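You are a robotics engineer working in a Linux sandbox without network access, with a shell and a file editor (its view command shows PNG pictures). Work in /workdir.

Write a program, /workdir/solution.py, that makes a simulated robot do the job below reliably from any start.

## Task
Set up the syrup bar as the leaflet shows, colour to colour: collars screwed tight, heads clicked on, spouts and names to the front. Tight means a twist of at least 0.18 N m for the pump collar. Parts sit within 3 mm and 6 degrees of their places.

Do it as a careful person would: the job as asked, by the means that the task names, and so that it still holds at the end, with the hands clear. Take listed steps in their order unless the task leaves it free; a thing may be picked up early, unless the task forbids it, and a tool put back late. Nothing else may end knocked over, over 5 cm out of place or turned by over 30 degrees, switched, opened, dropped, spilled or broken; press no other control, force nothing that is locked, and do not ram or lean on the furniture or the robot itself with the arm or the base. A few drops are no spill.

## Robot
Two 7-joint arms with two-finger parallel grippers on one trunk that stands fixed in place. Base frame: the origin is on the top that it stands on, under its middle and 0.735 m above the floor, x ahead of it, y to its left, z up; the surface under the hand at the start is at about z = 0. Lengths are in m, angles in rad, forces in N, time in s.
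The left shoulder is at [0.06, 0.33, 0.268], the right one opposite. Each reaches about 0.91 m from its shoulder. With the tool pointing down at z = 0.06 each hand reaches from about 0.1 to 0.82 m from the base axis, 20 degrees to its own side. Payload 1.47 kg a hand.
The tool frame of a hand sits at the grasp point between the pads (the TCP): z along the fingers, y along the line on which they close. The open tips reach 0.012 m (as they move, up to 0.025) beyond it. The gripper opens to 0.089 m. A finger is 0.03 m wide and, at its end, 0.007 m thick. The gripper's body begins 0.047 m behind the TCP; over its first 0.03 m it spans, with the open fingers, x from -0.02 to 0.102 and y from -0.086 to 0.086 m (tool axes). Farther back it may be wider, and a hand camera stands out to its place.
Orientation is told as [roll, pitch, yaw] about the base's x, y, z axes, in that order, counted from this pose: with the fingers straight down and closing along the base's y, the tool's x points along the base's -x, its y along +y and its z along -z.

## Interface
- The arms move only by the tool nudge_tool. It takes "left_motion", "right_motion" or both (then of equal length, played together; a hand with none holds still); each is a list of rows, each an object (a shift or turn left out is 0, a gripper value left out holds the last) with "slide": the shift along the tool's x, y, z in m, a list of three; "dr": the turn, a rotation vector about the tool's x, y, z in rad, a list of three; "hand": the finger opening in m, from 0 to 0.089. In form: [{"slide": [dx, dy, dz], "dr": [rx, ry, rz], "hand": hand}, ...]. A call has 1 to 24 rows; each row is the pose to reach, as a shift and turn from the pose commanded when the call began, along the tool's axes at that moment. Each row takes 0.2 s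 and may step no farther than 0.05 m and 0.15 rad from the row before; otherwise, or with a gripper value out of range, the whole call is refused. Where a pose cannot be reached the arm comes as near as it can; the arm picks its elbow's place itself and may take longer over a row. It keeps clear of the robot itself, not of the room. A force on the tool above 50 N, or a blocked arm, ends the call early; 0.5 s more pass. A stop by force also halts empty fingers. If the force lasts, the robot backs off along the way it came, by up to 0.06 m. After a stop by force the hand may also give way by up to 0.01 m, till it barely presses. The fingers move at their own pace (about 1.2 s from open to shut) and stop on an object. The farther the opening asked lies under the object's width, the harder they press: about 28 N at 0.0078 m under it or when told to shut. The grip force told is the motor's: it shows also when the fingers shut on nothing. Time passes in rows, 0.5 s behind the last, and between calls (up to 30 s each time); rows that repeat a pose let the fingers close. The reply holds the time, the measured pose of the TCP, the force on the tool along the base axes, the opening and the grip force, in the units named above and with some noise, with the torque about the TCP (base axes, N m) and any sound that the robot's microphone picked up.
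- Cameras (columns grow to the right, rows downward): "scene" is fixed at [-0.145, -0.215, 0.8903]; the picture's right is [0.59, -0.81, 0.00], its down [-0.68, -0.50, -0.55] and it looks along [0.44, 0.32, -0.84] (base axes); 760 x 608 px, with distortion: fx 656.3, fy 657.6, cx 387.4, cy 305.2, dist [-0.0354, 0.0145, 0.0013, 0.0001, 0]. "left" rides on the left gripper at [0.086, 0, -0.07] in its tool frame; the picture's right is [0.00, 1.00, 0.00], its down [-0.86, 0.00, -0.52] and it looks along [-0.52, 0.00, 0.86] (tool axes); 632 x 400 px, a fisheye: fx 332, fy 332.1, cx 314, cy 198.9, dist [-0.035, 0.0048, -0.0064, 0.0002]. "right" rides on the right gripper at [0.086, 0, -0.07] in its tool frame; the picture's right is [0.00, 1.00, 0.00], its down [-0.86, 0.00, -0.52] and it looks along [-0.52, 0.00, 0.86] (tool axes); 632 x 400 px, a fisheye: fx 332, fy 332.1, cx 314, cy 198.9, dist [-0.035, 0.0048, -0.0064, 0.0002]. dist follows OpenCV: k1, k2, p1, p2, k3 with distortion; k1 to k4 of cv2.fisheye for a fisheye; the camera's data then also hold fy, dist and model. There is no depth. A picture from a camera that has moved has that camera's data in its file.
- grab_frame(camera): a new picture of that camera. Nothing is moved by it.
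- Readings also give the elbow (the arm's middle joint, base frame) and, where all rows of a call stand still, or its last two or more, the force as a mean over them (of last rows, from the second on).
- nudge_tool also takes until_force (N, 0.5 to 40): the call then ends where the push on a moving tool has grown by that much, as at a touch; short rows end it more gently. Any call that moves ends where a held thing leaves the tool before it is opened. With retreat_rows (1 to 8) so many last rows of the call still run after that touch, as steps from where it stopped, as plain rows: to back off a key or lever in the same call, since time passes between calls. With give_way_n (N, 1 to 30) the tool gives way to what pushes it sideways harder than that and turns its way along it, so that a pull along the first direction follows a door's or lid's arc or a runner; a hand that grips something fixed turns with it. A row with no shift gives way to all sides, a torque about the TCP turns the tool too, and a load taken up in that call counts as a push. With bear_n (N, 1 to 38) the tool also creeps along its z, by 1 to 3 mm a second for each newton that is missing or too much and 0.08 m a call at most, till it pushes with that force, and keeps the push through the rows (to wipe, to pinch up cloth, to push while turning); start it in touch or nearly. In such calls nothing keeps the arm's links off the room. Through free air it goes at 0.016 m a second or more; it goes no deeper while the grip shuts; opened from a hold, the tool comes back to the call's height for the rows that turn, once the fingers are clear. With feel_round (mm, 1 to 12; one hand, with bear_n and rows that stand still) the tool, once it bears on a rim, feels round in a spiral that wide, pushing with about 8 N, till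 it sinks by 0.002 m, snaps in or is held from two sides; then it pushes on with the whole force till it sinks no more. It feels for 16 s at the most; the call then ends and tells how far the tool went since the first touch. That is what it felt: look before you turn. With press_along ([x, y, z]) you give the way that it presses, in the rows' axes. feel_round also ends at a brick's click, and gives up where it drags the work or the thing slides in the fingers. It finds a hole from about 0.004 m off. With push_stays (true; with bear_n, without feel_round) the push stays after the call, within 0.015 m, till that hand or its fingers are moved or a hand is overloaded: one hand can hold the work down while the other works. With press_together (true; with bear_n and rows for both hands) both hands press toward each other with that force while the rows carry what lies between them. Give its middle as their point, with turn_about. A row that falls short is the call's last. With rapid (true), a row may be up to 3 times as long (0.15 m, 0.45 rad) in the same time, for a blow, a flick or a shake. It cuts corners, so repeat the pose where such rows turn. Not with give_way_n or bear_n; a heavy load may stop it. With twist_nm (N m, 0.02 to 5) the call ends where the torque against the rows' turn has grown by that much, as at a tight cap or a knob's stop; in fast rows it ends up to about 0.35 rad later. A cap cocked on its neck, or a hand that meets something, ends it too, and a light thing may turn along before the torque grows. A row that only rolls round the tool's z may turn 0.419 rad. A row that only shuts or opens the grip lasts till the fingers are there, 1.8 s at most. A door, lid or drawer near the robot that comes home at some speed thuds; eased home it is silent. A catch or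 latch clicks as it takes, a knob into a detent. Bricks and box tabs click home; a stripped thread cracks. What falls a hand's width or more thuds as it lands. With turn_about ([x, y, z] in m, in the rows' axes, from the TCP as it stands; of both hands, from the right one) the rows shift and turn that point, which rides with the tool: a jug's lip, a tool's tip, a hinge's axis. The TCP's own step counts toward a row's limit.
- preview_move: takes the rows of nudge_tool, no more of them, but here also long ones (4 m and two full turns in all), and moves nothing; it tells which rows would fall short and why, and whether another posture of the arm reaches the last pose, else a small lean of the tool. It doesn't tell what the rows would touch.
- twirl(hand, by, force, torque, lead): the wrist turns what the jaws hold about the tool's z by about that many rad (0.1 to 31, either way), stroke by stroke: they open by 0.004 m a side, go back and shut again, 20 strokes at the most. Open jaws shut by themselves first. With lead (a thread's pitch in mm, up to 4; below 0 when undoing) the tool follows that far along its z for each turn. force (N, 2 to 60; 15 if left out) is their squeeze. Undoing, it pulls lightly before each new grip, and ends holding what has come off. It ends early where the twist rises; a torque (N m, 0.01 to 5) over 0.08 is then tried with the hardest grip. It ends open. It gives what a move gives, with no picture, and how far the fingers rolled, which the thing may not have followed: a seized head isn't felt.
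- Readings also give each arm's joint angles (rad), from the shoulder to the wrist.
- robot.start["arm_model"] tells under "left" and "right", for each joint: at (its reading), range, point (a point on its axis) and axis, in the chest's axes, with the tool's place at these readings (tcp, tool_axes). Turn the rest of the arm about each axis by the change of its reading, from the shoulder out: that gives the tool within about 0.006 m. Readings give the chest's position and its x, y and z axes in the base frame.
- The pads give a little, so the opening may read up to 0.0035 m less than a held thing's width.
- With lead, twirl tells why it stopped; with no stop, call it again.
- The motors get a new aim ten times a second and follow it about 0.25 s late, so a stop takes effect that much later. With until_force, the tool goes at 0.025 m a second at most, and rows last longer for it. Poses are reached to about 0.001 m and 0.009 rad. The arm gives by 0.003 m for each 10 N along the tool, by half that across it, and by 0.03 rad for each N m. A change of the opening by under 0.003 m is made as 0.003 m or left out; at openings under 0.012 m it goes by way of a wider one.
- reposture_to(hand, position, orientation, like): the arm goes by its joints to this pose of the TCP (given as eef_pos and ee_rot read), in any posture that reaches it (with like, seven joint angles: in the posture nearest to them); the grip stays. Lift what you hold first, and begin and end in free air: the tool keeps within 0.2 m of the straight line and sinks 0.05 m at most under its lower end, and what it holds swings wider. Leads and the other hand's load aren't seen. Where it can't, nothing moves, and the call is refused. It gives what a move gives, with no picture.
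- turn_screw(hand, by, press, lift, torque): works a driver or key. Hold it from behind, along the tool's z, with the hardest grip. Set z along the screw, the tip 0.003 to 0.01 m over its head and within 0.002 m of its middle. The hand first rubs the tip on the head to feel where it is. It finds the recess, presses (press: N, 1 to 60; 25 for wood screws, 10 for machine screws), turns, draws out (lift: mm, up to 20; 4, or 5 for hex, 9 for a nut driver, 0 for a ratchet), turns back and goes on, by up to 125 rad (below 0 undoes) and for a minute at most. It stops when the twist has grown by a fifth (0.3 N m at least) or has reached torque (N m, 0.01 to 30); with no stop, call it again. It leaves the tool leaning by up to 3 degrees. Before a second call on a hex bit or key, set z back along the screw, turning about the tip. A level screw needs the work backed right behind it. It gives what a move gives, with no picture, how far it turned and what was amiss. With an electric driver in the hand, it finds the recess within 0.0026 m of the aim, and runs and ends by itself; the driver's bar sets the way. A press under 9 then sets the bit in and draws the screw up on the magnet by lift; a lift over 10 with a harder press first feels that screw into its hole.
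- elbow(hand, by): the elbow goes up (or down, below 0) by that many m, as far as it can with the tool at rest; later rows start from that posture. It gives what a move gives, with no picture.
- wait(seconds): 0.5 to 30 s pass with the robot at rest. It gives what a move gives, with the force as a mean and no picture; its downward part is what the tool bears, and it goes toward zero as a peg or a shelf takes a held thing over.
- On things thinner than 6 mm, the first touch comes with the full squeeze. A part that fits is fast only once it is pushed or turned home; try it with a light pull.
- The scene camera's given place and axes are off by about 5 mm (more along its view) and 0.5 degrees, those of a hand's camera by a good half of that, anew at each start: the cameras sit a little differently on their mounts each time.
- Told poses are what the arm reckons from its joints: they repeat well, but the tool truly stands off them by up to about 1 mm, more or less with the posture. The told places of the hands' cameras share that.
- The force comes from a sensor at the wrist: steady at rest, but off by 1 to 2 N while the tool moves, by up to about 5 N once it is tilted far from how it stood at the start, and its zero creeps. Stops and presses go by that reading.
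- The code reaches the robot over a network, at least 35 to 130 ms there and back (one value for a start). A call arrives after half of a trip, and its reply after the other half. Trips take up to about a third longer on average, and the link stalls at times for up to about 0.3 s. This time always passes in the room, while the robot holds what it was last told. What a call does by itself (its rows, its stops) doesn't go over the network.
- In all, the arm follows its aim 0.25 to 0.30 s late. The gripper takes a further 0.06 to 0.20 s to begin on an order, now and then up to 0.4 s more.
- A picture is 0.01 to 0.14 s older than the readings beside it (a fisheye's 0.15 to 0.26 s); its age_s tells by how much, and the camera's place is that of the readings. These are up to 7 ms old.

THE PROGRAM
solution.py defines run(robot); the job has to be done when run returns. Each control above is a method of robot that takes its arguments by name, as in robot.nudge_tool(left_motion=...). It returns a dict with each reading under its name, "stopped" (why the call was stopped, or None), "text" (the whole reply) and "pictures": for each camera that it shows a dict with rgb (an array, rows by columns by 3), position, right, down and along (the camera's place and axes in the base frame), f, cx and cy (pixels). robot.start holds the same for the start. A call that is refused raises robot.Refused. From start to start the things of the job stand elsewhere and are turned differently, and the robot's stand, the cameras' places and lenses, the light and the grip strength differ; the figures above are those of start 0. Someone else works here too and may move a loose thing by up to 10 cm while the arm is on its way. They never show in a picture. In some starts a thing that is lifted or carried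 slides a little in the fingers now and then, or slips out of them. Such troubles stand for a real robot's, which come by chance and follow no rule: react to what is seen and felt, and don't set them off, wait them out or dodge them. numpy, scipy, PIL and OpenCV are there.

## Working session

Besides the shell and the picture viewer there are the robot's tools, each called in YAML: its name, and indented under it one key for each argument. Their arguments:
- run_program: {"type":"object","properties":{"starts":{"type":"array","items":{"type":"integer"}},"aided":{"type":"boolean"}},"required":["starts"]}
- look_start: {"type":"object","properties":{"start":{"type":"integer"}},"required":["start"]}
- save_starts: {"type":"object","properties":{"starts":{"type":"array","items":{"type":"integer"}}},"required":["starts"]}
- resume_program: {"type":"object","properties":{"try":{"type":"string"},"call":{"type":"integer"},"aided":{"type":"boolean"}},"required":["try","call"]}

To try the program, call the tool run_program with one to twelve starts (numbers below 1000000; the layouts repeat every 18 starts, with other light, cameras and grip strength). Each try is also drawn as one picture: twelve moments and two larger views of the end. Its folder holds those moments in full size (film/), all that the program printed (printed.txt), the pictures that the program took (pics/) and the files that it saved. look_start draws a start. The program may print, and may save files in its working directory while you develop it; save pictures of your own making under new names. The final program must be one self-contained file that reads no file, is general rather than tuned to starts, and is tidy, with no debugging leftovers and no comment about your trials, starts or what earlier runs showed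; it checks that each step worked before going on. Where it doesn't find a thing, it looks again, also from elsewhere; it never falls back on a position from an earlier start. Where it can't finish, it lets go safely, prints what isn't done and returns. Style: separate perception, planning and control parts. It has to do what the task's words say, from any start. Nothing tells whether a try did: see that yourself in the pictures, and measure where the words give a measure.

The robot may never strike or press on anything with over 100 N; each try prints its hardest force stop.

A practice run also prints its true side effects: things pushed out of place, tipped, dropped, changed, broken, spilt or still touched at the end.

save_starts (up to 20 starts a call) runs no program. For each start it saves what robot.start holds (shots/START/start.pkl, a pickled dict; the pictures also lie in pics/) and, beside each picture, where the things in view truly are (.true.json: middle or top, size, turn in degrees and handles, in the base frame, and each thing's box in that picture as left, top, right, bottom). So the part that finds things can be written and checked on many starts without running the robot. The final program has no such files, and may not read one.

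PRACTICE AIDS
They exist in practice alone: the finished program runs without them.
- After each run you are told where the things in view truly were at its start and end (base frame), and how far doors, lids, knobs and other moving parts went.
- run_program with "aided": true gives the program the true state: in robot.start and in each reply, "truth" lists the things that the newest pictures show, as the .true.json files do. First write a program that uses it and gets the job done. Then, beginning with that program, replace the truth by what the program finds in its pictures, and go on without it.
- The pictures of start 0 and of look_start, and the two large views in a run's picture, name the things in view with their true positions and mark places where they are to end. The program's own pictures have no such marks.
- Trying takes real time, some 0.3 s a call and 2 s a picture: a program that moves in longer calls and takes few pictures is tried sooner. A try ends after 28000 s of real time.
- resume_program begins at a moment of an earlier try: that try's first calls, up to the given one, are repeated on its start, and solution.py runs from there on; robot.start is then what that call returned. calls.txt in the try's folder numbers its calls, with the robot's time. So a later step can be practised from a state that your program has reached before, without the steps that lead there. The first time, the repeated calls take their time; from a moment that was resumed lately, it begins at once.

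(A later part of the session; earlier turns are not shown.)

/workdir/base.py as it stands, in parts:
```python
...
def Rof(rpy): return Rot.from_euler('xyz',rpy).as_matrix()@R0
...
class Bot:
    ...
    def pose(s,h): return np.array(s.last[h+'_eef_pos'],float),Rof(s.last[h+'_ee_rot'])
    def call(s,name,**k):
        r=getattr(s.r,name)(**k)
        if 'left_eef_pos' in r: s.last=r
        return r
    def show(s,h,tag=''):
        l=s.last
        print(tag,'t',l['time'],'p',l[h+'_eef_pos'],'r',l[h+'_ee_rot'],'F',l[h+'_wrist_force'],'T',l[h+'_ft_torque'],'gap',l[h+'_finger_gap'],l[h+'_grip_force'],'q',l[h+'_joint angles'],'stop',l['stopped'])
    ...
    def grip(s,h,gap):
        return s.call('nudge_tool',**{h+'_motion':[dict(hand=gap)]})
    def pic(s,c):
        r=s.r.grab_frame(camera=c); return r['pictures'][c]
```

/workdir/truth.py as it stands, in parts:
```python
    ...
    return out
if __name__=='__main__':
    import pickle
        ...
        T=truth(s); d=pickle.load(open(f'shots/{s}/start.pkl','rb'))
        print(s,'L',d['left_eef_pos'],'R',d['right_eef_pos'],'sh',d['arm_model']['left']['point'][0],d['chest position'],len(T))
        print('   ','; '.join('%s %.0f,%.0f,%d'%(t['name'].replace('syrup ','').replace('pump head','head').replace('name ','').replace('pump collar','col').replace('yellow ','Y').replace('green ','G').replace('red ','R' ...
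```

run_program:
  starts: [3]
  aided: true

```text
start 3: the program ran to its end; ended at 68 s after 77 calls; force stops 0; side effects: none; picture: runs/003_start3/film.png
truly, at the start (base frame, m): syrup caddy middle [0.417, 0.164, 0.02], turned -82.0 degrees; yellow syrup bottle middle [0.196, 0.308, 0.061], turned -9.0 degrees; yellow syrup pump middle [0.401, 0.359, 0.088], turned -110.0 degrees; yellow name card middle [0.423, -0.155, 0.028], turned -96.0 degrees; red syrup bottle middle [0.278, 0.513, 0.061], turned -34.0 degrees; red syrup pump middle [0.444, 0.476, 0.088], turned -110.0 degrees; red name card middle [0.415, -0.234, 0.028], turned -96.0 degrees; green syrup bottle middle [0.211, 0.151, 0.061], turned 81.0 degrees; green syrup pump middle [0.423, 0.418, 0.088], turned -110.0 degrees; green name card middle [0.432, -0.075, 0.028], turned -96.0 degrees; pump collar middle [0.243, 0.016, 0.009], turned -16.0 degrees; yellow pump head middle [0.28, -0.096, 0.012], turned -21.0 degrees; pump collar middle [0.17, -0.027, 0.009], turned 99.0 degrees; red pump head middle [0.331, -0.029, 0.012], turned -108.0 degrees; pump collar middle [0.16, -0.149, 0.009], turned -104.0 degrees; green pump head middle [0.351, -0.103, 0.012], turned -82.0 degrees
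truly, at the end (base frame, m): syrup caddy middle [0.417, 0.164, 0.02], turned -82.0 degrees; yellow syrup bottle middle [0.196, 0.308, 0.061], turned -9.0 degrees; yellow syrup pump middle [0.401, 0.359, 0.088], turned -110.0 degrees; yellow name card middle [0.423, -0.155, 0.028], turned -96.0 degrees; red syrup bottle middle [0.278, 0.513, 0.061], turned -34.0 degrees; red syrup pump middle [0.444, 0.476, 0.088], turned -110.0 degrees; red name card middle [0.415, -0.234, 0.028], turned -96.0 degrees; green syrup bottle middle [0.211, 0.151, 0.061], turned 81.0 degrees; green syrup pump middle [0.423, 0.418, 0.088], turned -110.0 degrees; green name card middle [0.432, -0.075, 0.028], turned -96.0 degrees; pump collar middle [0.243, 0.016, 0.009], turned -16.0 degrees; yellow pump head middle [0.28, -0.096, 0.012], turned -21.0 degrees; pump collar middle [0.17, -0.027, 0.009], turned 99.0 degrees; red pump head middle [0.331, -0.029, 0.012], turned -108.0 degrees; pump collar middle [0.16, -0.149, 0.009], turned -104.0 degrees; green pump head middle [0.351, -0.103, 0.012], turned -82.0 degrees
None
 t 20.9 p [0.3603, 0.0899, 0.1989] r [0.0, 0.004, -0.002] F [-0.1, 0.1, 0.0] T [-0.02, -0.02, 0.01] gap 0.0888 0.0 q [0.597, -0.248, 0.072, 2.386, 0.023, 1.005, -2.487] stop None
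 t 24.3 p [0.3893, 0.1649, 0.1995] r [0.004, 0.499, 0.005] F [0.1, 0.1, 0.0] T [-0.02, 0.02, -0.01] gap 0.0888 0.1 q [0.473, 0.077, -0.12, 2.021, 0.175, 1.518, -2.838] stop None
 t 27.9 p [0.2113, 0.1504, 0.2203] r [0.0, -0.003, -0.159] F [0.1, 0.0, 0.0] T [-0.01, 0.0, 0.0] gap 0.0888 0.1 q [0.667, -0.89, 0.169, 2.751, 0.134, 1.272, -2.566] stop None
 t 30.9 p [0.2114, 0.1505, 0.1492] r [-0.002, -0.005, -0.159] F [0.0, 0.0, 0.1] T [-0.01, 0.0, 0.0] gap 0.0888 0.1 q [0.672, -0.819, 0.211, 2.923, 0.176, 1.028, -2.573] stop None
 t 34.0 p [0.2298, 0.1504, 0.2202] r [-0.004, 0.396, -0.154] F [0.0, 0.1, -0.1] T [-0.02, 0.0, 0.0] gap 0.0888 0.1 q [0.623, -0.469, 0.012, 2.489, 0.188, 1.478, -2.714] stop None
 t 38.1 p [0.35, 0.4193, 0.2809] r [0.002, 0.0, -0.347] F [0.0, -0.2, 0.0] T [0.02, -0.03, 0.01] gap 0.0888 0.1 q [1.056, -1.15, -0.824, 2.358, -0.745, 1.721, -2.985] stop None
 t 41.2 p [0.4228, 0.418, 0.1901] r [0.002, 0.0, -0.356] F [-0.1, 0.0, -0.2] T [-0.01, -0.02, 0.0] gap 0.0888 0.0 q [1.286, -1.134, -1.171, 2.351, -0.991, 1.524, -2.927] stop None
 t 44.3 p [0.3509, 0.42, 0.2799] r [0.002, 0.0, -0.347] F [-0.1, 0.1, 0.1] T [-0.03, -0.02, 0.0] gap 0.0888 0.0 q [1.131, -1.225, -0.834, 2.347, -0.796, 1.785, -2.929] stop None
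 t 48.2 p [0.3008, -0.1005, 0.2202] r [0.004, -0.004, 0.0] F [0.1, -0.1, 0.0] T [0.02, 0.02, 0.0] gap 0.0888 0.0 q [1.166, -0.501, -0.361, 2.505, -0.19, 1.114, -2.211] stop None
 t 51.9 p [0.3513, -0.1025, 0.0594] r [0.003, 0.0, -0.002] F [0.1, 0.2, 0.1] T [-0.04, 0.03, 0.0] gap 0.0888 0.0 q [1.182, -0.002, -0.52, 2.609, 0.003, 0.532, -2.48] stop None
 t 56.4 p [0.3516, -0.1029, 0.0608] r [-0.007, 0.002, 1.194] F [0.4, -0.1, 0.1] T [0.0, 0.05, 0.0] gap 0.0888 0.0 q [2.211, -0.574, -1.602, 2.543, -0.878, 0.794, -3.032] stop None
 t 59.9 p [0.2435, 0.0157, 0.0596] r [0.002, 0.0, 1.208] F [0.0, -0.2, 0.1] T [0.02, 0.0, 0.01] gap 0.0888 0.2 q [2.749, -0.571, -1.702, 2.471, -0.852, 0.789, -2.649] stop None
 t 64.2 p [0.4099, -0.1545, 0.0904] r [-0.002, 0.005, 0.0] F [0.0, -0.1, 0.1] T [0.0, -0.02, -0.01] gap 0.0888 0.1 q [2.004, -0.456, -1.546, 2.468, -0.654, 0.805, -2.19] stop None
 t 67.7 p [0.3899, -0.1548, 0.0704] r [0.0, -0.5, 0.002] F [0.4, 0.2, -0.2] T [-0.02, 0.04, -0.02] gap 0.0888 0.0 q [1.477, -0.19, -1.047, 2.751, -1.559, 0.351, -1.272] stop None
```

```bash
cd /workdir; head -c 1500 runs/003_start3/printed.txt; cat > mont.py <<'E'
import cv2,numpy as np,sys
def mont(fs,out,cols=3,flip=True,scale=1):
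    ims=[]
    for f in fs:
        i=cv2.imread(f) if isinstance(f,str) else f
        if flip and i.shape[0]==400: i=i[::-1,::-1].copy()
        if isinstance(f,str): cv2.putText(i,f.split('/')[-1],(5,i.shape[0]-8),0,0.5,(255,255,0),1)
        ims.append(i)
    h,w=ims[0].shape[:2]
    ims=[cv2.resize(i,(int(w*scale),int(h*scale)),interpolation=cv2.INTER_AREA if scale<1 else cv2.INTER_CUBIC) for i in ims]
    while len(ims)%cols: ims.append(ims[0]*0)
    cv2.imwrite(out,np.vstack([np.hstack(ims[i:i+cols]) for i in range(0,len(ims),cols)]))
if __name__=='__main__': mont(sys.argv[3:],'v/a.png',int(sys.argv[1]),True,float(sys.argv[2]))
E
ls runs/003_start3/pics/*.png | tr '\n' ' '; python3 mont.py 3 1 $(ls runs/003_start3/pics/*{left,right}.png | sort | tail -n 18 | head -n 9); cp v/a.png v/b.png; python3 mont.py 3 1 $(ls runs/003_start3/pics/*{left,right}.png | sort | tail -n 9)
```

```text
{'name': 'syrup caddy', 'centre': [0.417, 0.164, 0.02], 'size': [0.256, 0.114, 0.04], 'yaw': -82.0, 'tilt': 0, 'foot_top_z': [0.0, 0.04]}
{'name': 'yellow syrup bottle', 'centre': [0.196, 0.308, 0.061], 'size': [0.05, 0.05, 0.122], 'yaw': -9.0, 'tilt': 0, 'foot_top_z': [0.0, 0.122]}
{'name': 'yellow syrup pump', 'centre': [0.401, 0.359, 0.088], 'size': [0.026, 0.026, 0.152], 'yaw': -110.0, 'tilt': 0, 'foot_top_z': [0.012, 0.164]}
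{'name': 'yellow name card', 'centre': [0.423, -0.155, 0.028], 'size': [0.052, 0.003, 0.046], 'yaw': -96.0, 'tilt': 0, 'foot_top_z': [0.005, 0.051]}
{'name': 'red syrup bottle', 'centre': [0.278, 0.513, 0.061], 'size': [0.05, 0.05, 0.122], 'yaw': -34.0, 'tilt': 0, 'foot_top_z': [0.0, 0.122]}
{'name': 'red syrup pump', 'centre': [0.444, 0.476, 0.088], 'size': [0.026, 0.026, 0.152], 'yaw': -110.0, 'tilt': 0, 'foot_top_z': [0.012, 0.164]}
{'name': 'red name card', 'centre': [0.415, -0.234, 0.028], 'size': [0.052, 0.003, 0.046], 'yaw': -96.0, 'tilt': 0, 'foot_top_z': [0.005, 0.051]}
{'name': 'green syrup bottle', 'centre': [0.211, 0.151, 0.061], 'size': [0.05, 0.05, 0.122], 'yaw': 81.0, 'tilt': 0, 'foot_top_z': [0.0, 0.122]}
{'name': 'green syrup pump', 'centre': [0.423, 0.418, 0.088], 'size': [0.026, 0.026, 0.152], 'yaw': -110.0, 'tilt': 0, 'foot_top_z': [0.012, 0.164]}
{'name': 'green name card', 'centre': [0.432, -0.075, 0.028], 'size': [0.052, 0.003, 0.046], 'yaw': -96.0, 'tilt': 0, 'foot_top_z': [0.005, 0.051]}
{'name': 'pump collar', 'centre': [0.2runs/003_start3/pics/000_left.png runs/003_start3/pics/000_right.png runs/003_start3/pics/000_scene.png runs/003_start3/pics/004_right.png runs/003_start3/pics/009_left.png runs/003_start3/pics/013_left.png runs/003_start3/pics/018_left.png runs/003_start3/pics/023_left.png runs/003_start3/pics/027_left.png runs/003_start3/pics/032_left.png runs/003_start3/pics/037_left.png runs/003_start3/pics/041_left.png runs/003_start3/pics/046_left.png runs/003_start3/pics/051_left.png runs/003_start3/pics/055_left.png runs/003_start3/pics/060_left.png runs/003_start3/pics/064_right.png runs/003_start3/pics/069_right.png runs/003_start3/pics/074_right.png runs/003_start3/pics/079_right.png runs/003_start3/pics/083_right.png runs/003_start3/pics/088_right.png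 runs/003_start3/pics/089_scene.png 
```

View /workdir/v/b.png

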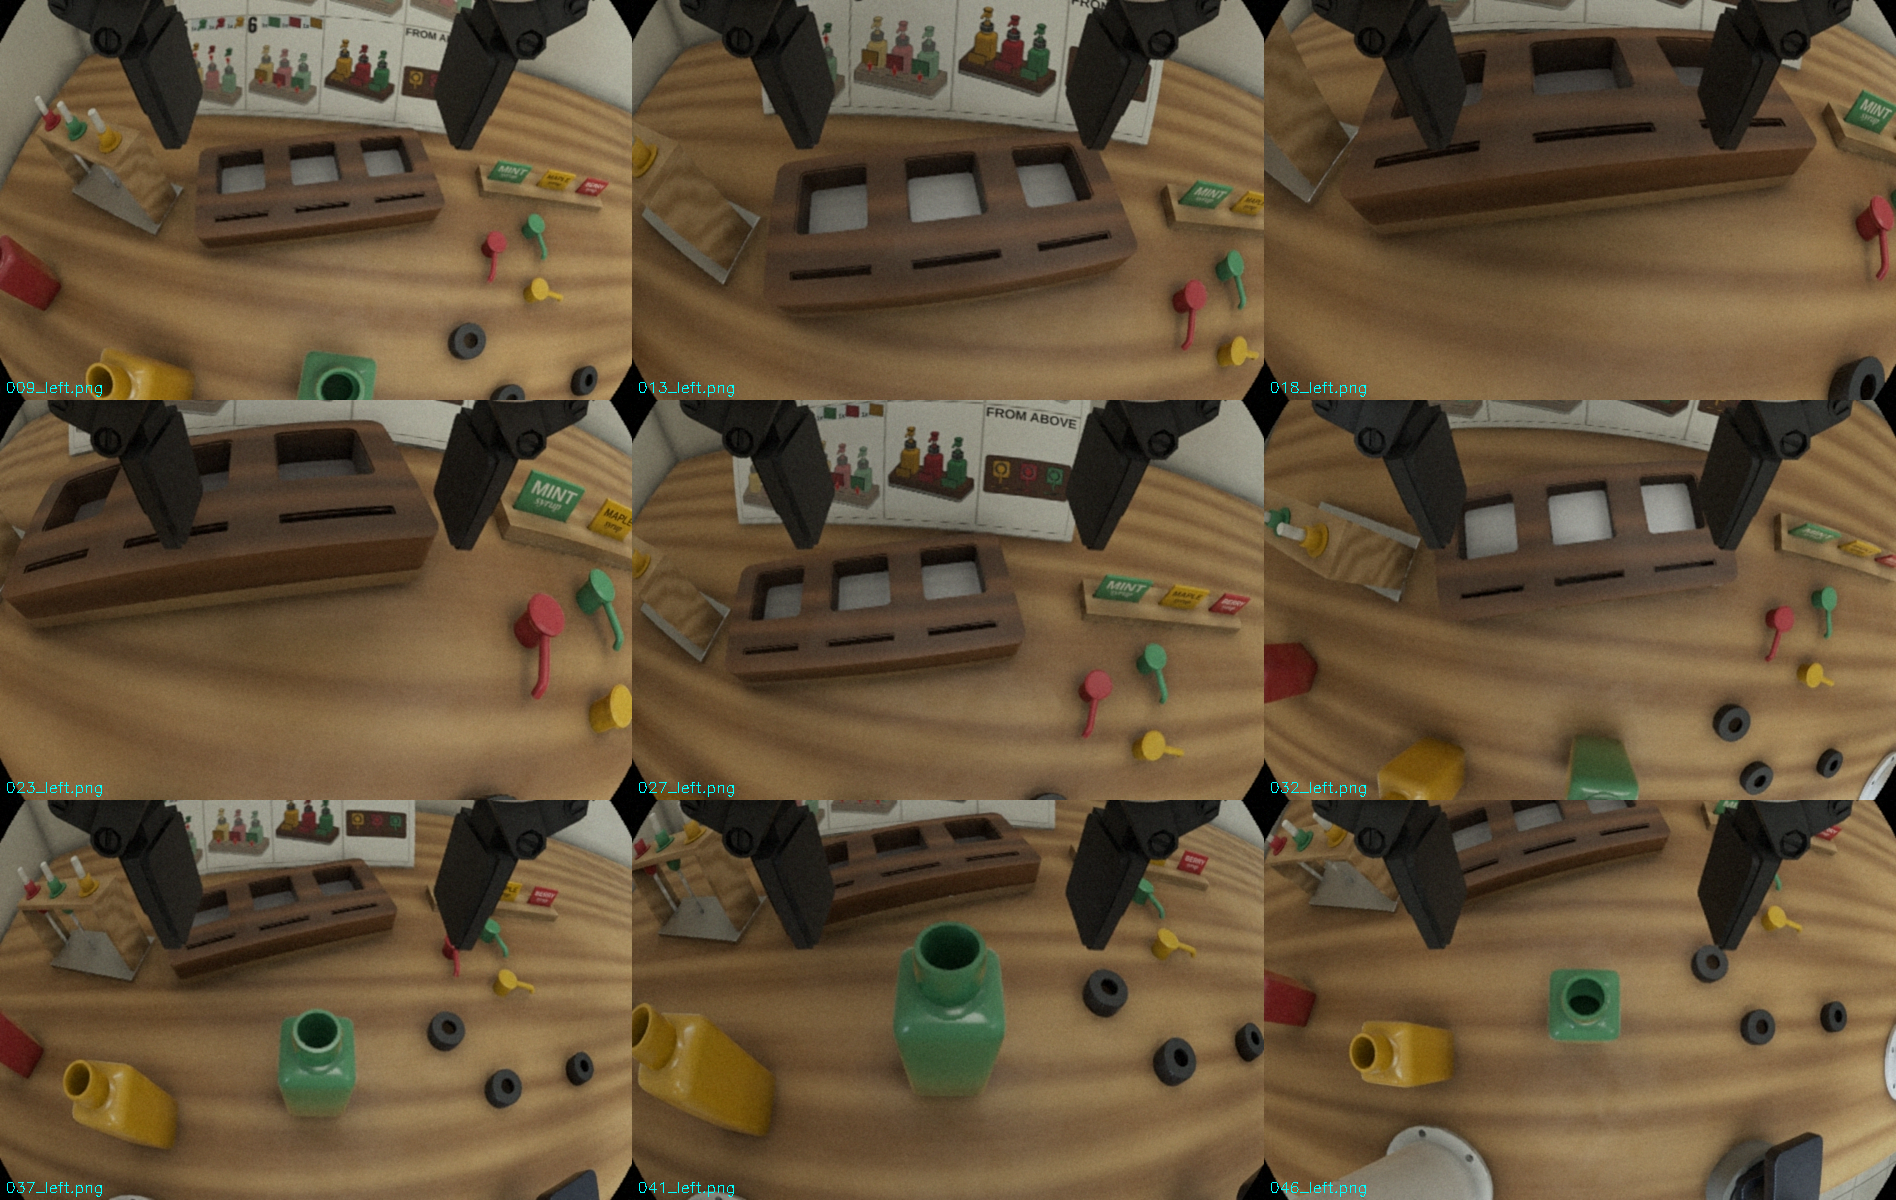

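View /workdir/v/a.png

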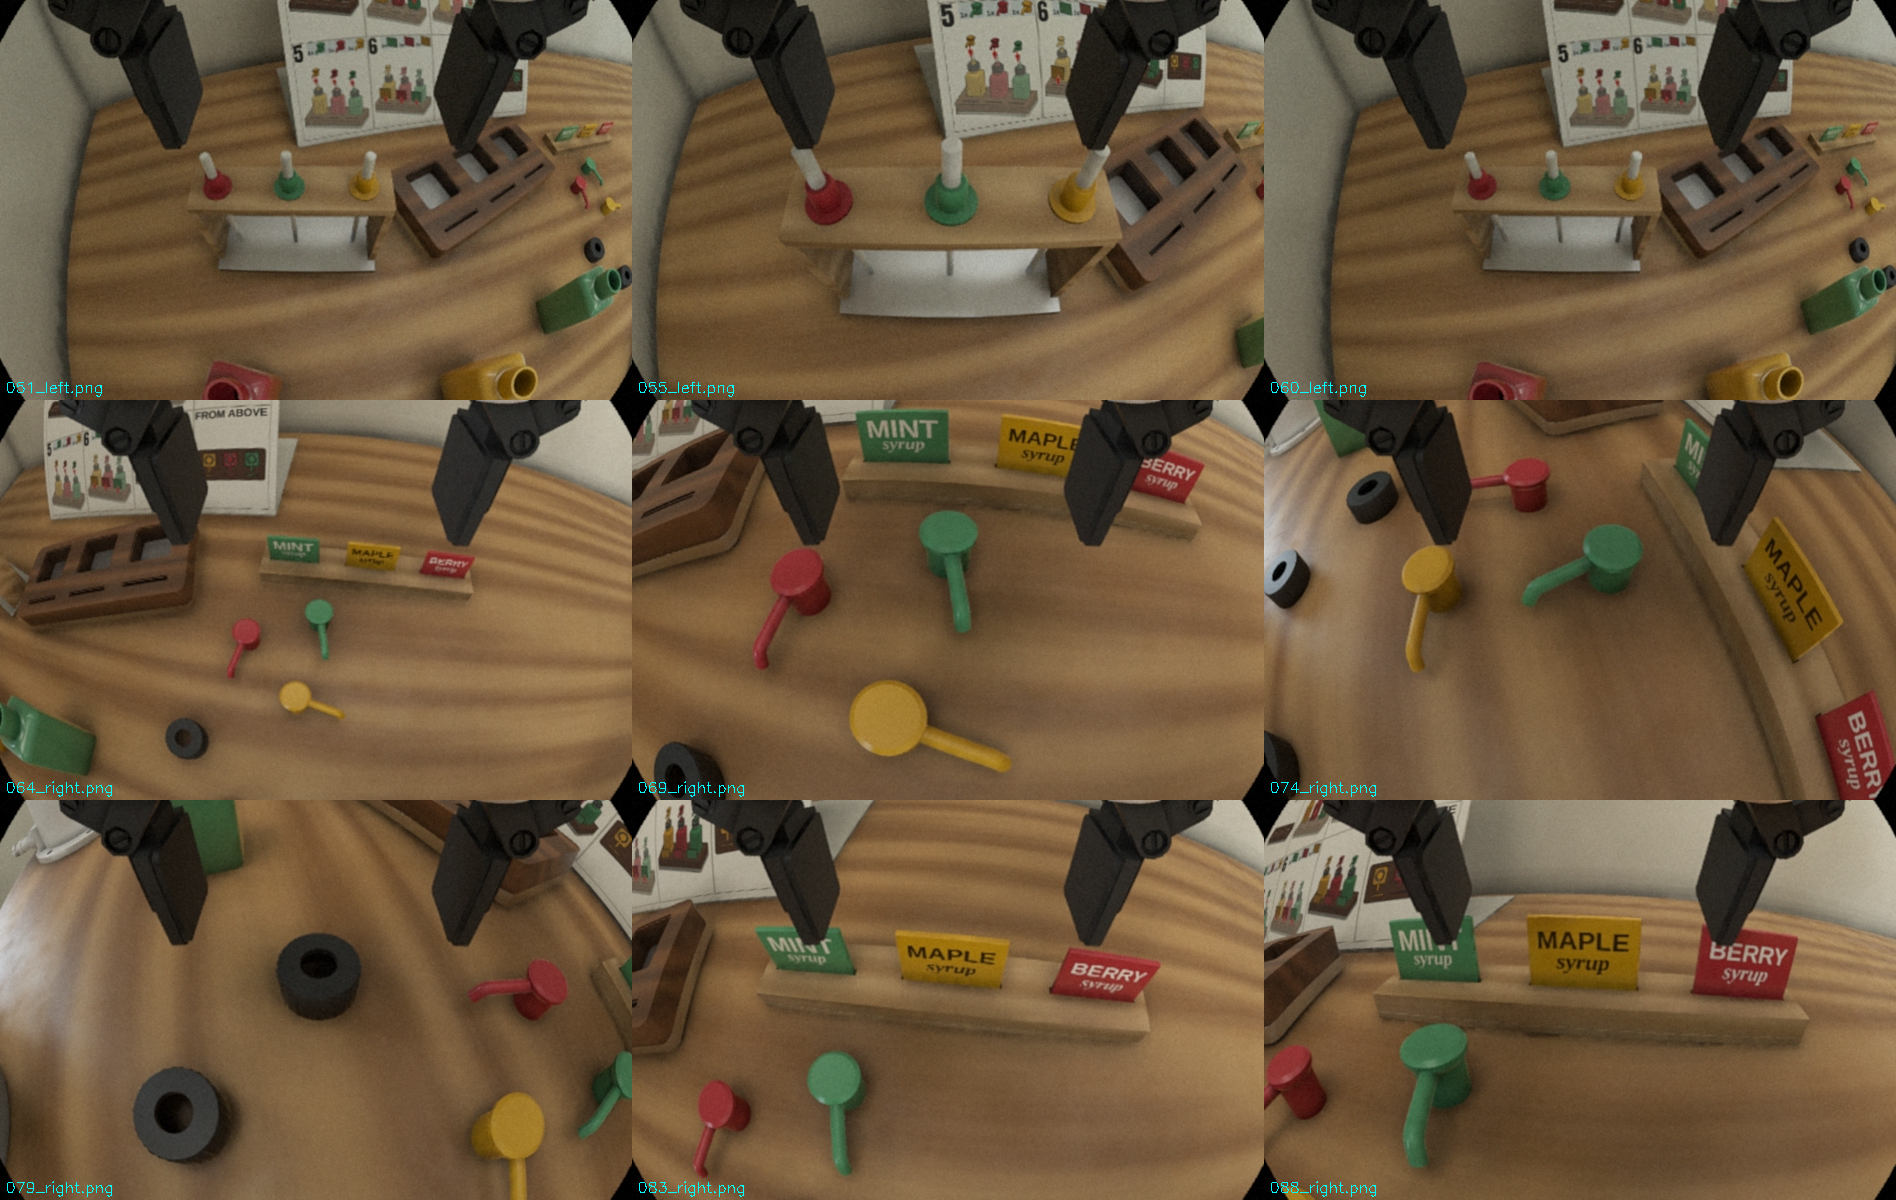

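```bash
cd /workdir; cat > cam.py <<'E'
import numpy as np, cv2, json
def load(f):
    f=f.replace('.png','')
    c=json.load(open(f+'.json'))
    for k in ('position','right','down','along','dist'): c[k]=np.array(c[k],float)
    c['rgb']=cv2.imread(f+'.png')[...,::-1].copy(); return c
def proj(c,P):
    P=np.asarray(P,float); d=P-c['position']
    x,y,z=d@c['right'],d@c['down'],d@c['along']; k=c['dist']
    if c['model']=='fisheye':
        r=np.hypot(x,y)+1e-12; t=np.arctan2(r,z); t2=t*t
        s=t*(1+t2*(k[0]+t2*(k[1]+t2*(k[2]+t2*k[3]))))/r
        u,v=x*s,y*s
    else:
        x,y=x/z,y/z; r2=x*x+y*y; s=1+r2*(k[0]+r2*(k[1]+r2*k[4]))
        u=x*s+2*k[2]*x*y+k[3]*(r2+2*x*x); v=y*s+k[2]*(r2+2*y*y)+2*k[3]*x*y
    return np.stack([c['cx']+c['f']*u,c['cy']+c['fy']*v],-1)
def rect(c,o,ex,ey,w,h,res):
    a=(np.arange(int(w/res))+.5)*res-w/2; b=(np.arange(int(h/res))+.5)*res-h/2
    P=np.array(o)+a[None,:,None]*np.array(ex)-b[:,None,None]*np.array(ey)
    uv=proj(c,P).astype(np.float32)
    return cv2.remap(c['rgb'],uv[...,0],uv[...,1],cv2.INTER_CUBIC)
def grid(im,w,h,res,step=0.01,g=1.0):
    im=np.clip(255*(im[...,::-1]/255.)**g,0,255).astype(np.uint8).copy(); o=im.copy()
    for i in range(-40,41):
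        x=int(round((i*step+w/2)/res)); y=int(round((h/2-i*step)/res))
        cv2.line(o,(x,0),(x,im.shape[0]),(255,255,0),1); cv2.line(o,(0,y),(im.shape[1],y),(255,255,0),1)
    im=cv2.addWeighted(im,.8,o,.2,0)
    for i in range(-40,41):
        x=int(round((i*step+w/2)/res)); y=int(round((h/2-i*step)/res))
        cv2.putText(im,str(int(round(i*step*1000))),(x-8,12),0,0.35,(255,255,255)); cv2.putText(im,str(int(round(i*step*1000))),(2,y+3),0,0.35,(255,255,255))
    return im
E
python3 -c "
from cam import *
a=np.radians(-82);ex=[np.cos(a),np.sin(a),0];ey=[-np.sin(a),np.cos(a),0]
o=[]
for n in ('013','032'):
    c=load(f'runs/003_start3/pics/{n}_left'); o.append(grid(rect(c,[.417,.164,.04],ex,ey,.28,.14,.0002),.28,.14,.0002,g=0.6))
cv2.imwrite('v/a.png',np.vstack(o))
"
```

```text
(no output)
```

View /workdir/v/a.png

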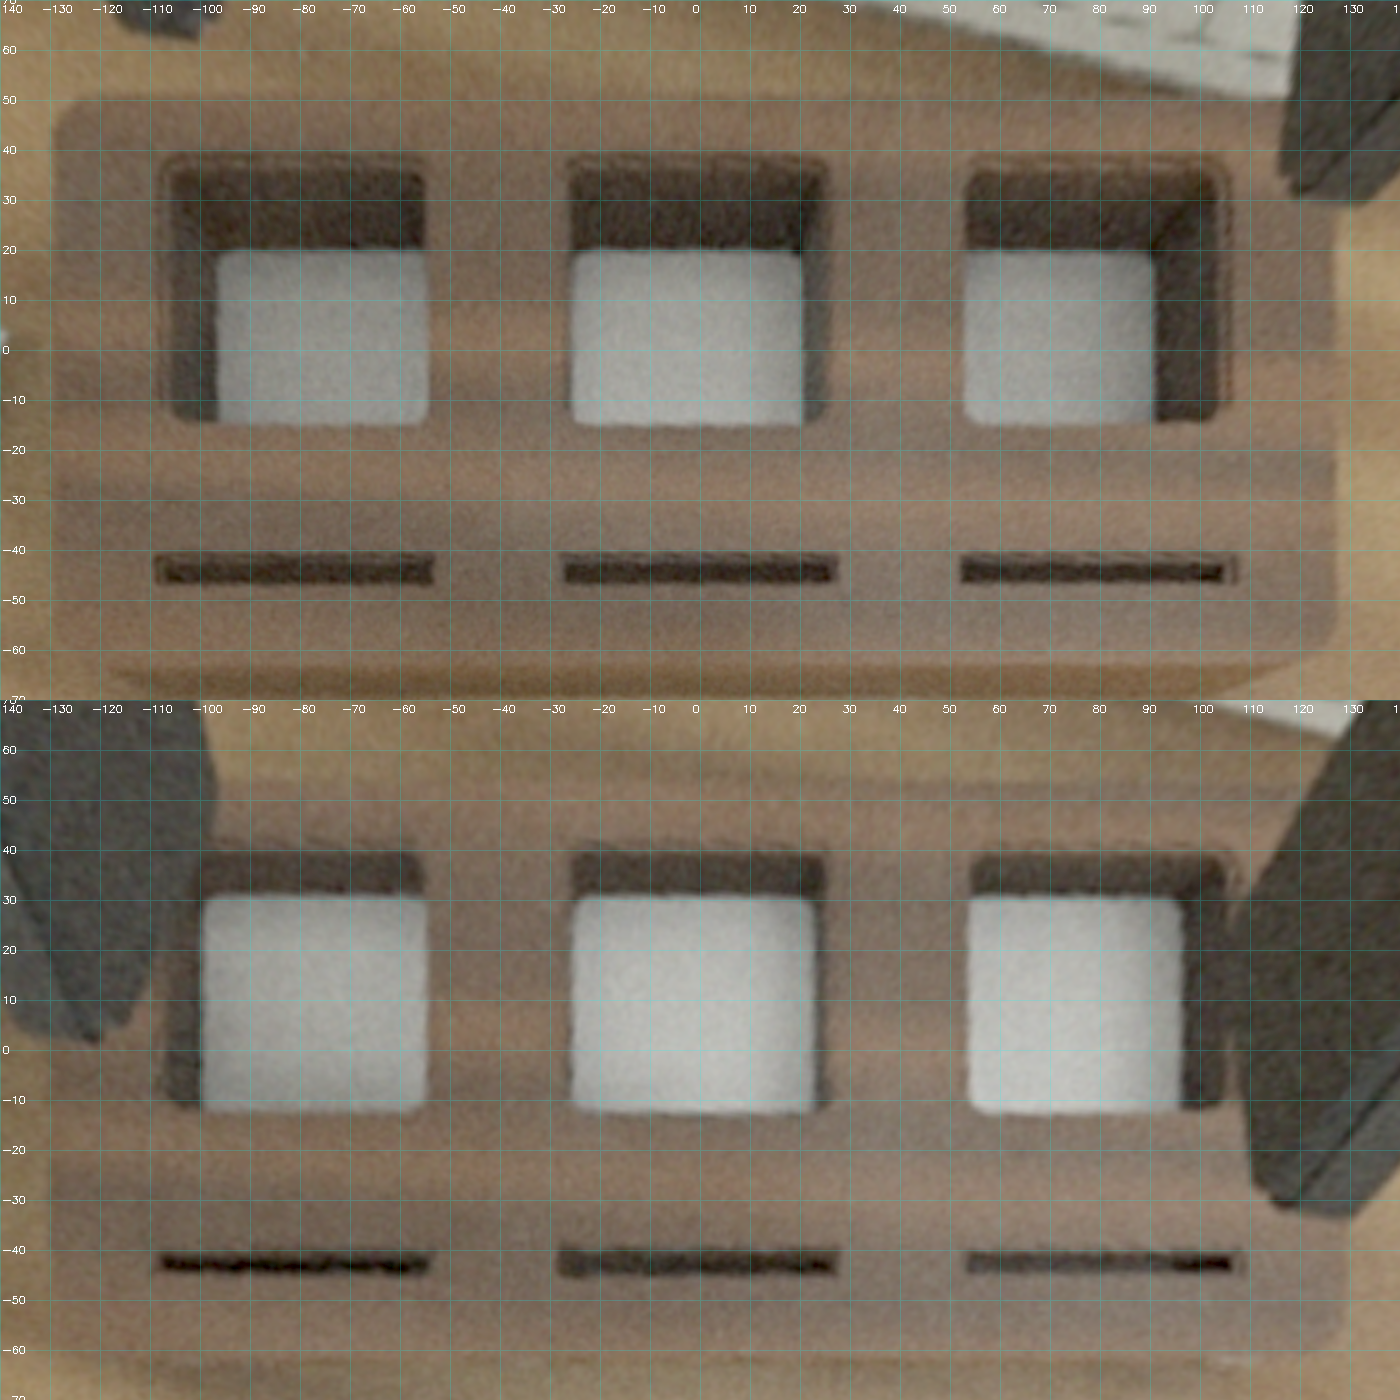

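```bash
cd /workdir; cat > t3.py <<'E'
def run(robot):
    b=Bot(robot); h='left'
    cp,cR=b.pose(h)
    def go(p,r,hold=0,step=0.04):
        nonlocal cp,cR
        R=Rof(r); p=np.array(p,float)
        d=cR.T@(p-cp); w=Rot.from_matrix(cR.T@R).as_rotvec()
        n=int(max(1,np.ceil(np.linalg.norm(d)/step),np.ceil(np.linalg.norm(w)/.14)))
        rows=[dict(slide=(d*i/n).tolist(),dr=(w*i/n).tolist()) for i in range(1,n+1)]
        b.call('nudge_tool',left_motion=rows+[rows[-1]]*hold)
        cp,cR=p,R; err('go')
    def err(t):
        q,Q=b.pose(h); print(t,b.last['time'],np.round(cp,4),'err mm',np.round((q-cp)*1e3,1),'mrad',np.round(Rot.from_matrix(Q@cR.T).as_rotvec()*1e3))
    go([.35,.15,.25],[0,0,0])
    for i in range(2): b.call('wait',seconds=.5); err('wait')
    go([.35,.15,.25],[0,0,0])
    for i in range(1,7): go([.35+i*.0003,.15,.25],[0,0,0])
    for i in range(1,7): go([.3518-i*.0003,.15,.25],[0,0,0])
    for i in range(1,5): go([.35,.15,.25-.005*i],[0,0,0])
    for i in range(1,5): go([.35,.15,.23+.005*i],[0,0,0])
    for k in range(2):
        go([.25,.25,.25],[0,0,1.]); go([.35,.15,.25],[0,0,0]); go([.4,0,.3],[0,0,-1.]);go([.35,.15,.25],[0,0,0],2)
    print(b.last['text'])
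    for g in (0.07,0.05,0.04,0.03,0.02,0.01,0.0,0.089):
        b.grip(h,g); b.show(h); b.pic(h)
    r=robot.preview_move(left_motion=[dict(dr=[0,0,3.0])]); print(r)
    r=robot.preview_move(left_motion=[dict(dr=[0,0,-3.0]),dict(dr=[0,0,-3.0],slide=[0,0.9,0])]); print(r)
E
cat base.py t3.py > solution.py
python3 -c "
from cam import *
o=[]
D='runs/003_start3/pics/'
def vert(n,p,zc,w=.08,h=.16,res=.0002):
    c=load(D+n); d=np.array(p+[0])-c['position']; d[2]=0; d/=np.linalg.norm(d); ex=np.cross(d,[0,0,1])
    return grid(rect(c,p+[zc],ex,[0,0,1],w,h,res),w,h,res,g=.6)
o=[vert('041_left',[.211,.151],.07),vert('055_left',[.423,.418],.10),vert('051_left',[.423,.418],.10),vert('079_right',[.243,.016],.0)]
cv2.imwrite('v/a.png',np.hstack(o))
"
```

```text
(no output)
```

run_program:
  starts: [3]
  aided: true

```text
start 3: the program ran to its end; ended at 50 s after 50 calls; force stops 0; side effects: none; picture: runs/004_start3/film.png
truly, at the start (base frame, m): syrup caddy middle [0.417, 0.164, 0.02], turned -82.0 degrees; yellow syrup bottle middle [0.196, 0.308, 0.061], turned -9.0 degrees; yellow syrup pump middle [0.401, 0.359, 0.088], turned -110.0 degrees; yellow name card middle [0.423, -0.155, 0.028], turned -96.0 degrees; red syrup bottle middle [0.278, 0.513, 0.061], turned -34.0 degrees; red syrup pump middle [0.444, 0.476, 0.088], turned -110.0 degrees; red name card middle [0.415, -0.234, 0.028], turned -96.0 degrees; green syrup bottle middle [0.211, 0.151, 0.061], turned 81.0 degrees; green syrup pump middle [0.423, 0.418, 0.088], turned -110.0 degrees; green name card middle [0.432, -0.075, 0.028], turned -96.0 degrees; pump collar middle [0.243, 0.016, 0.009], turned -16.0 degrees; yellow pump head middle [0.28, -0.096, 0.012],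 turned -21.0 degrees; pump collar middle [0.17, -0.027, 0.009], turned 99.0 degrees; red pump head middle [0.331, -0.029, 0.012], turned -108.0 degrees; pump collar middle [0.16, -0.149, 0.009], turned -104.0 degrees; green pump head middle [0.351, -0.103, 0.012], turned -82.0 degrees
truly, at the end (base frame, m): syrup caddy middle [0.417, 0.164, 0.02], turned -82.0 degrees; yellow syrup bottle middle [0.196, 0.308, 0.061], turned -9.0 degrees; yellow syrup pump middle [0.401, 0.359, 0.088], turned -110.0 degrees; yellow name card middle [0.423, -0.155, 0.028], turned -96.0 degrees; red syrup bottle middle [0.278, 0.513, 0.061], turned -34.0 degrees; red syrup pump middle [0.444, 0.476, 0.088], turned -110.0 degrees; red name card middle [0.415, -0.234, 0.028], turned -96.0 degrees; green syrup bottle middle [0.211, 0.151, 0.061], turned 81.0 degrees; green syrup pump middle [0.423, 0.418, 0.088], turned -110.0 degrees; green name card middle [0.432, -0.075, 0.028], turned -96.0 degrees; pump collar middle [0.243, 0.016, 0.009], turned -16.0 degrees; yellow pump head middle [0.28, -0.096, 0.012], turned -21.0 degrees; pump collar middle [0.17, -0.027, 0.009], turned 99.0 degrees; red pump head middle [0.331, -0.029, 0.012], turned -108.0 degrees; pump collar middle [0.16, -0.149, 0.009], turned -104.0 degrees; green pump head middle [0.351, -0.103, 0.012], turned -82.0 degrees
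ld fall short': 'row 2 (row 2: the arm is stretched; short by 0.102 m and 0.0 rad; no clear posture reaches the last pose from here)', 'truth': [{'name': 'syrup caddy', 'centre': [0.417, 0.164, 0.02], 'size': [0.256, 0.114, 0.04], 'yaw': -82.0, 'tilt': 0, 'foot_top_z': [0.0, 0.04]}, {'name': 'yellow syrup bottle', 'centre': [0.196, 0.308, 0.061], 'size': [0.05, 0.05, 0.122], 'yaw': -9.0, 'tilt': 0, 'foot_top_z': [0.0, 0.122]}, {'name': 'yellow syrup pump', 'centre': [0.401, 0.359, 0.088], 'size': [0.026, 0.026, 0.152], 'yaw': -110.0, 'tilt': 0, 'foot_top_z': [0.012, 0.164]}, {'name': 'yellow name card', 'centre': [0.423, -0.155, 0.028], 'size': [0.052, 0.003, 0.046], 'yaw': -96.0, 'tilt': 0, 'foot_top_z': [0.005, 0.051]}, {'name': 'red syrup bottle', 'centre': [0.278, 0.513, 0.061], 'size': [0.05, 0.05, 0.122], 'yaw': -34.0, 'tilt': 0, 'foot_top_z': [0.0, 0.122]}, {'name': 'red syrup pump', 'centre': [0.444, 0.476, 0.088], 'size': [0.026, 0.026, 0.152], 'yaw': -110.0, 'tilt': 0, 'foot_top_z': [0.012, 0.164]}, {'name': 'red name card', 'centre': [0.415, -0.234, 0.028], 'size': [0.052, 0.003, 0.046], 'yaw': -96.0, 'tilt': 0, 'foot_top_z': [0.005, 0.051]}, {'name': 'green syrup bottle', 'centre': [0.211, 0.151, 0.061], 'size': [0.05, 0.05, 0.122], 'yaw': 81.0, 'tilt': 0, 'foot_top_z': [0.0, 0.122]}, {'name': 'green syrup pump', 'centre': [0.423, 0.418, 0.088], 'size': [0.026, 0.026, 0.152], 'yaw': -110.0, 'tilt': 0, 'foot_top_z': [0.012, 0.164]}, {'name': 'green name card', 'centre': [0.432, -0.075, 0.028], 'size': [0.052, 0.003, 0.046], 'yaw': -96.0, 'tilt': 0, 'foot_top_z': [0.005, 0.051]}, {'name': 'pump collar', 'centre': [0.243, 0.016, 0.009], 'size': [0.037, 0.037, 0.018], 'yaw': -16.0, 'tilt': 0, 'foot_top_z': [0.0, 0.018]}, {'name': 'yellow pump head', 'centre': [0.28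, -0.096, 0.012], 'size': [0.026, 0.058, 0.024], 'yaw': -21.0, 'tilt': 0, 'foot_top_z': [0.0, 0.024]}, {'name': 'pump collar', 'centre': [0.17, -0.027, 0.009], 'size': [0.037, 0.037, 0.018], 'yaw': 99.0, 'tilt': 0, 'foot_top_z': [0.0, 0.018]}, {'name': 'red pump head', 'centre': [0.331, -0.029, 0.012], 'size': [0.026, 0.058, 0.024], 'yaw': -108.0, 'tilt': 0, 'foot_top_z': [0.0, 0.024]}, {'name': 'pump collar', 'centre': [0.16, -0.149, 0.009], 'size': [0.037, 0.037, 0.018], 'yaw': -104.0, 'tilt': 0, 'foot_top_z': [0.0, 0.018]}, {'name': 'green pump head', 'centre': [0.351, -0.103, 0.012], 'size': [0.026, 0.058, 0.024], 'yaw': -82.0, 'tilt': 0, 'foot_top_z': [0.0, 0.024]}], 'pictures': {}}
```

```bash
cd /workdir; cat runs/004*/printed.txt | cut -c1-900
```

```text
go 1.4 [0.35 0.15 0.25] err mm [-0.5 -0.4 -0.2] mrad [0. 0. 1.]
wait 2.4 [0.35 0.15 0.25] err mm [-0.3 -0.4 -0.2] mrad [0. 0. 1.]
wait 3.5 [0.35 0.15 0.25] err mm [-0.2 -0.4 -0.2] mrad [0. 0. 1.]
go 4.3 [0.35 0.15 0.25] err mm [-0.2 -0.4 -0.2] mrad [0. 0. 1.]
go 5.1 [0.3503 0.15   0.25  ] err mm [-0.5 -0.4 -0.2] mrad [0. 0. 1.]
go 5.9 [0.3506 0.15   0.25  ] err mm [-0.8 -0.4 -0.2] mrad [0. 0. 1.]
go 6.7 [0.3509 0.15   0.25  ] err mm [ 0.   0.4 -0.2] mrad [0. 0. 1.]
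go 7.5 [0.3512 0.15   0.25  ] err mm [-0.4  0.3 -0.2] mrad [0. 0. 1.]
go 8.3 [0.3515 0.15   0.25  ] err mm [ 0.1 -0.5 -0.3] mrad [0. 0. 1.]
go 9.1 [0.3518 0.15   0.25  ] err mm [-0.2 -0.5 -0.4] mrad [0. 0. 1.]
go 9.9 [0.3515 0.15   0.25  ] err mm [ 0.1 -0.5 -0.3] mrad [0. 0. 1.]
go 10.7 [0.3512 0.15   0.25  ] err mm [ 0.4 -0.5 -0.3] mrad [0. 0. 1.]
go 11.5 [0.3509 0.15   0.25  ] err mm [ 0.7 -0.5 -0.3] mrad [0. 0. 1.]
go 12.3 [0.3506 0.15   0.25  ] err mm [ 0.   0.5 -0.3] mrad [0. 0. 1.]
go 13.1 [0.3503 0.15   0.25  ] err mm [ 0.3  0.4 -0.3] mrad [0. 0. 1.]
go 13.9 [0.35 0.15 0.25] err mm [-0.2 -0.5 -0.4] mrad [0. 0. 1.]
go 14.7 [0.35  0.15  0.245] err mm [-0.1 -0.5  0.4] mrad [0. 0. 1.]
go 15.5 [0.35 0.15 0.24] err mm [-0.3 -0.7  0.3] mrad [0. 0. 1.]
go 16.3 [0.35  0.15  0.235] err mm [-0.1 -0.2  0.1] mrad [-0.  2.  1.]
go 17.1 [0.35 0.15 0.23] err mm [ 0.  -0.6  0.5] mrad [0. 0. 1.]
go 17.9 [0.35  0.15  0.235] err mm [-0.4 -0.1 -0.1] mrad [0. 0. 1.]
go 18.7 [0.35 0.15 0.24] err mm [-0.1 -0.3  0.2] mrad [0. 0. 1.]
go 19.5 [0.35  0.15  0.245] err mm [-0.7 -0.2  0.4] mrad [0. 0. 1.]
go 20.3 [0.35 0.15 0.25] err mm [-0.8  0.   0. ] mrad [0. 0. 1.]
go 22.5 [0.25 0.25 0.25] err mm [-0.5 -0.2  0.6] mrad [-2.  4.  3.]
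go 24.8 [0.35 0.15 0.25] err mm [ 0.1 -0.8 -0.1] mrad [-2.  2. -2.]
go 27.2 [0.4 0.  0.3] err mm [ 0.  -0.3  0.7] mrad [ 3. -1.  1.]
go 29.8 [0.35 0.15 0.25] err mm [-0.3 -0.1 -0.1] mrad [ 4. -0. -2.]
go 32.0 [0.25 0.25 0.25] err mm [0.  0.  0.1] mrad [ 1. -3. -0.]
go 34.2 [0.35 0.15 0.25] err mm [-0.3 -0.6  0.3] mrad [ 4.  5. -2.]
go 36.4 [0.4 0.  0.3] err mm [ 0.  -0.4 -0.2] mrad [ 5. -0.  3.]
go 39.0 [0.35 0.15 0.25] err mm [-0.1  0.1  0.2] mrad [0. 2. 0.]
time: 39.0
left_eef_pos: [0.3499, 0.1501, 0.2502]
left_ee_rot: [0.0, 0.002, 0.0]
left_wrist_force: [-0.1, 0.0, -0.1]
left_mean force: [0.06, 0.18, 0.05]
left_ft_torque: [0.0, -0.03, 0.01]
left_finger_gap: 0.0888
left_grip_force: 0.1
left_joint angles: [1.642, -0.761, -0.857, 2.374, -0.562, 1.363, -2.066]
left_elbow: [0.112, 0.5039, 0.5041]
right_eef_pos: [0.3903, -0.2483, 0.3308]
right_ee_rot: [0.0, 0.0, 0.002]
right_wrist_force: [0.0, -0.1, 0.0]
right_mean force: [0.11, -0.05, -0.05]
right_ft_torque: [0.02, 0.01, 0.0]
right_finger_gap: 0.0888
right_grip_force: 0.1
right_joint angles: [1.11, -0.623, -0.628, 2.176, -0.351, 1.496, -2.539]
right_elbow: [0.0271, -0.466, 0.5309]
left joints allow a turn about the tool's z of: [1.745, -5.76]
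chest position: [0.0001, 0.0001, 0.2679]
chest axes: [[1.0, 0.0, 0.0], [0.0, 1.0, 0.0], [0.0, 0.0, 1.0]]
 t 40.2 p [0.3499, 0.15, 0.2501] r [0.0, 0.002, -0.002] F [0.1, 0.0, -0.1] T [0.01, -0.01, 0.01] gap 0.0701 0.1 q [1.642, -0.761, -0.857, 2.374, -0.562, 1.363, -2.066] stop None
 t 41.7 p [0.3499, 0.15, 0.2501] r [0.0, 0.002, -0.002] F [0.1, -0.1, -0.1] T [0.01, -0.01, 0.01] gap 0.0499 0.1 q [1.642, -0.761, -0.857, 2.374, -0.562, 1.363, -2.066] stop None
 t 42.7 p [0.3499, 0.15, 0.2501] r [0.0, 0.002, -0.002] F [0.1, 0.0, 0.0] T [0.0, 0.0, 0.01] gap 0.04 0.1 q [1.642, -0.761, -0.857, 2.374, -0.562, 1.363, -2.066] stop None
 t 44.0 p [0.3499, 0.15, 0.25] r [0.0, 0.002, -0.002] F [-0.1, 0.0, -0.2] T [0.0, -0.03, 0.01] gap 0.03 0.1 q [1.642, -0.761, -0.857, 2.374, -0.562, 1.363, -2.066] stop None
 t 45.0 p [0.3499, 0.15, 0.25] r [0.0, 0.002, -0.002] F [0.0, 0.0, 0.0] T [0.0, -0.03, 0.01] gap 0.0199 0.0 q [1.642, -0.761, -0.857, 2.374, -0.562, 1.363, -2.066] stop None
 t 46.3 p [0.3499, 0.15, 0.2499] r [0.0, 0.002, -0.002] F [0.0, 0.0, -0.2] T [0.0, -0.02, 0.01] gap 0.01 0.0 q [1.642, -0.761, -0.857, 2.374, -0.562, 1.363, -2.066] stop None
 t 47.6 p [0.3499, 0.15, 0.2499] r [0.0, 0.002, -0.002] F [0.0, -0.1, -0.1] T [0.02, -0.03, 0.01] gap 0.0 23.0 q [1.642, -0.761, -0.857, 2.374, -0.562, 1.363, -2.066] stop None
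 t 49.6 p [0.3499, 0.15, 0.2498] r [0.0, 0.002, -0.002] F [0.0, 0.1, -0.1] T [-0.02, -0.02, 0.01] gap 0.0883 0.0 q [1.642, -0.761, -0.857, 2.375, -0.562, 1.363, -2.066] stop None
{'stopped': None, 'text': 'left hand would fall short: row 1 (row 1: joint 2, 7 at its end (1 is at the shoulder); short by 0.001 m and 1.204 rad; another posture of the arm reaches the last pose)', 'left hand would fall short': 'row 1 (row 1: joint 2, 7 at its end (1 is at the shoulder); short by 0.001 m and 1.204 rad; another posture of the arm reaches the last pose)', 'truth': [{'name': 'syrup caddy', 'centre': [0.417, 0.164, 0.02], 'size': [0.256, 0.114, 0.04], 'yaw': -82.0, 'tilt': 0, 'foot_top_z': [0.0, 0.04]}, {'name': 'yellow syrup bottle', 'centre': [0.196, 0.308, 0.061], 'size': [0.05, 0.05, 0.122], 'yaw': -9.0, 'tilt': 0, 'foot_top_z': [0.0, 0.122]}, {'name': 'yellow syrup pump', 'centre': [0.401, 0.359, 0.088], 'size': [0.026, 0.026, 0.152], 'yaw': -110.0, 'tilt': 0, 'foot_top_z': [0.012, 0.164]}, {'name': 'yellow name card', 'centre': [0.423, -0.155, 0.028], 'size': [0.052, 
{'stopped': None, 'text': 'left hand would fall short: row 2 (row 2: the arm is stretched; short by 0.102 m and 0.0 rad; no clear posture reaches the last pose from here)', 'left hand would fall short': 'row 2 (row 2: the arm is stretched; short by 0.102 m and 0.0 rad; no clear posture reaches the last pose from here)', 'truth': [{'name': 'syrup caddy', 'centre': [0.417, 0.164, 0.02], 'size': [0.256, 0.114, 0.04], 'yaw': -82.0, 'tilt': 0, 'foot_top_z': [0.0, 0.04]}, {'name': 'yellow syrup bottle', 'centre': [0.196, 0.308, 0.061], 'size': [0.05, 0.05, 0.122], 'yaw': -9.0, 'tilt': 0, 'foot_top_z': [0.0, 0.122]}, {'name': 'yellow syrup pump', 'centre': [0.401, 0.359, 0.088], 'size': [0.026, 0.026, 0.152], 'yaw': -110.0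, 'tilt': 0, 'foot_top_z': [0.012, 0.164]}, {'name': 'yellow name card', 'centre': [0.423, -0.155, 0.028], 'size': [0.052, 0.003, 0.046], 'yaw': -96.0, 'tilt': 0, 'foot_top_z'
```

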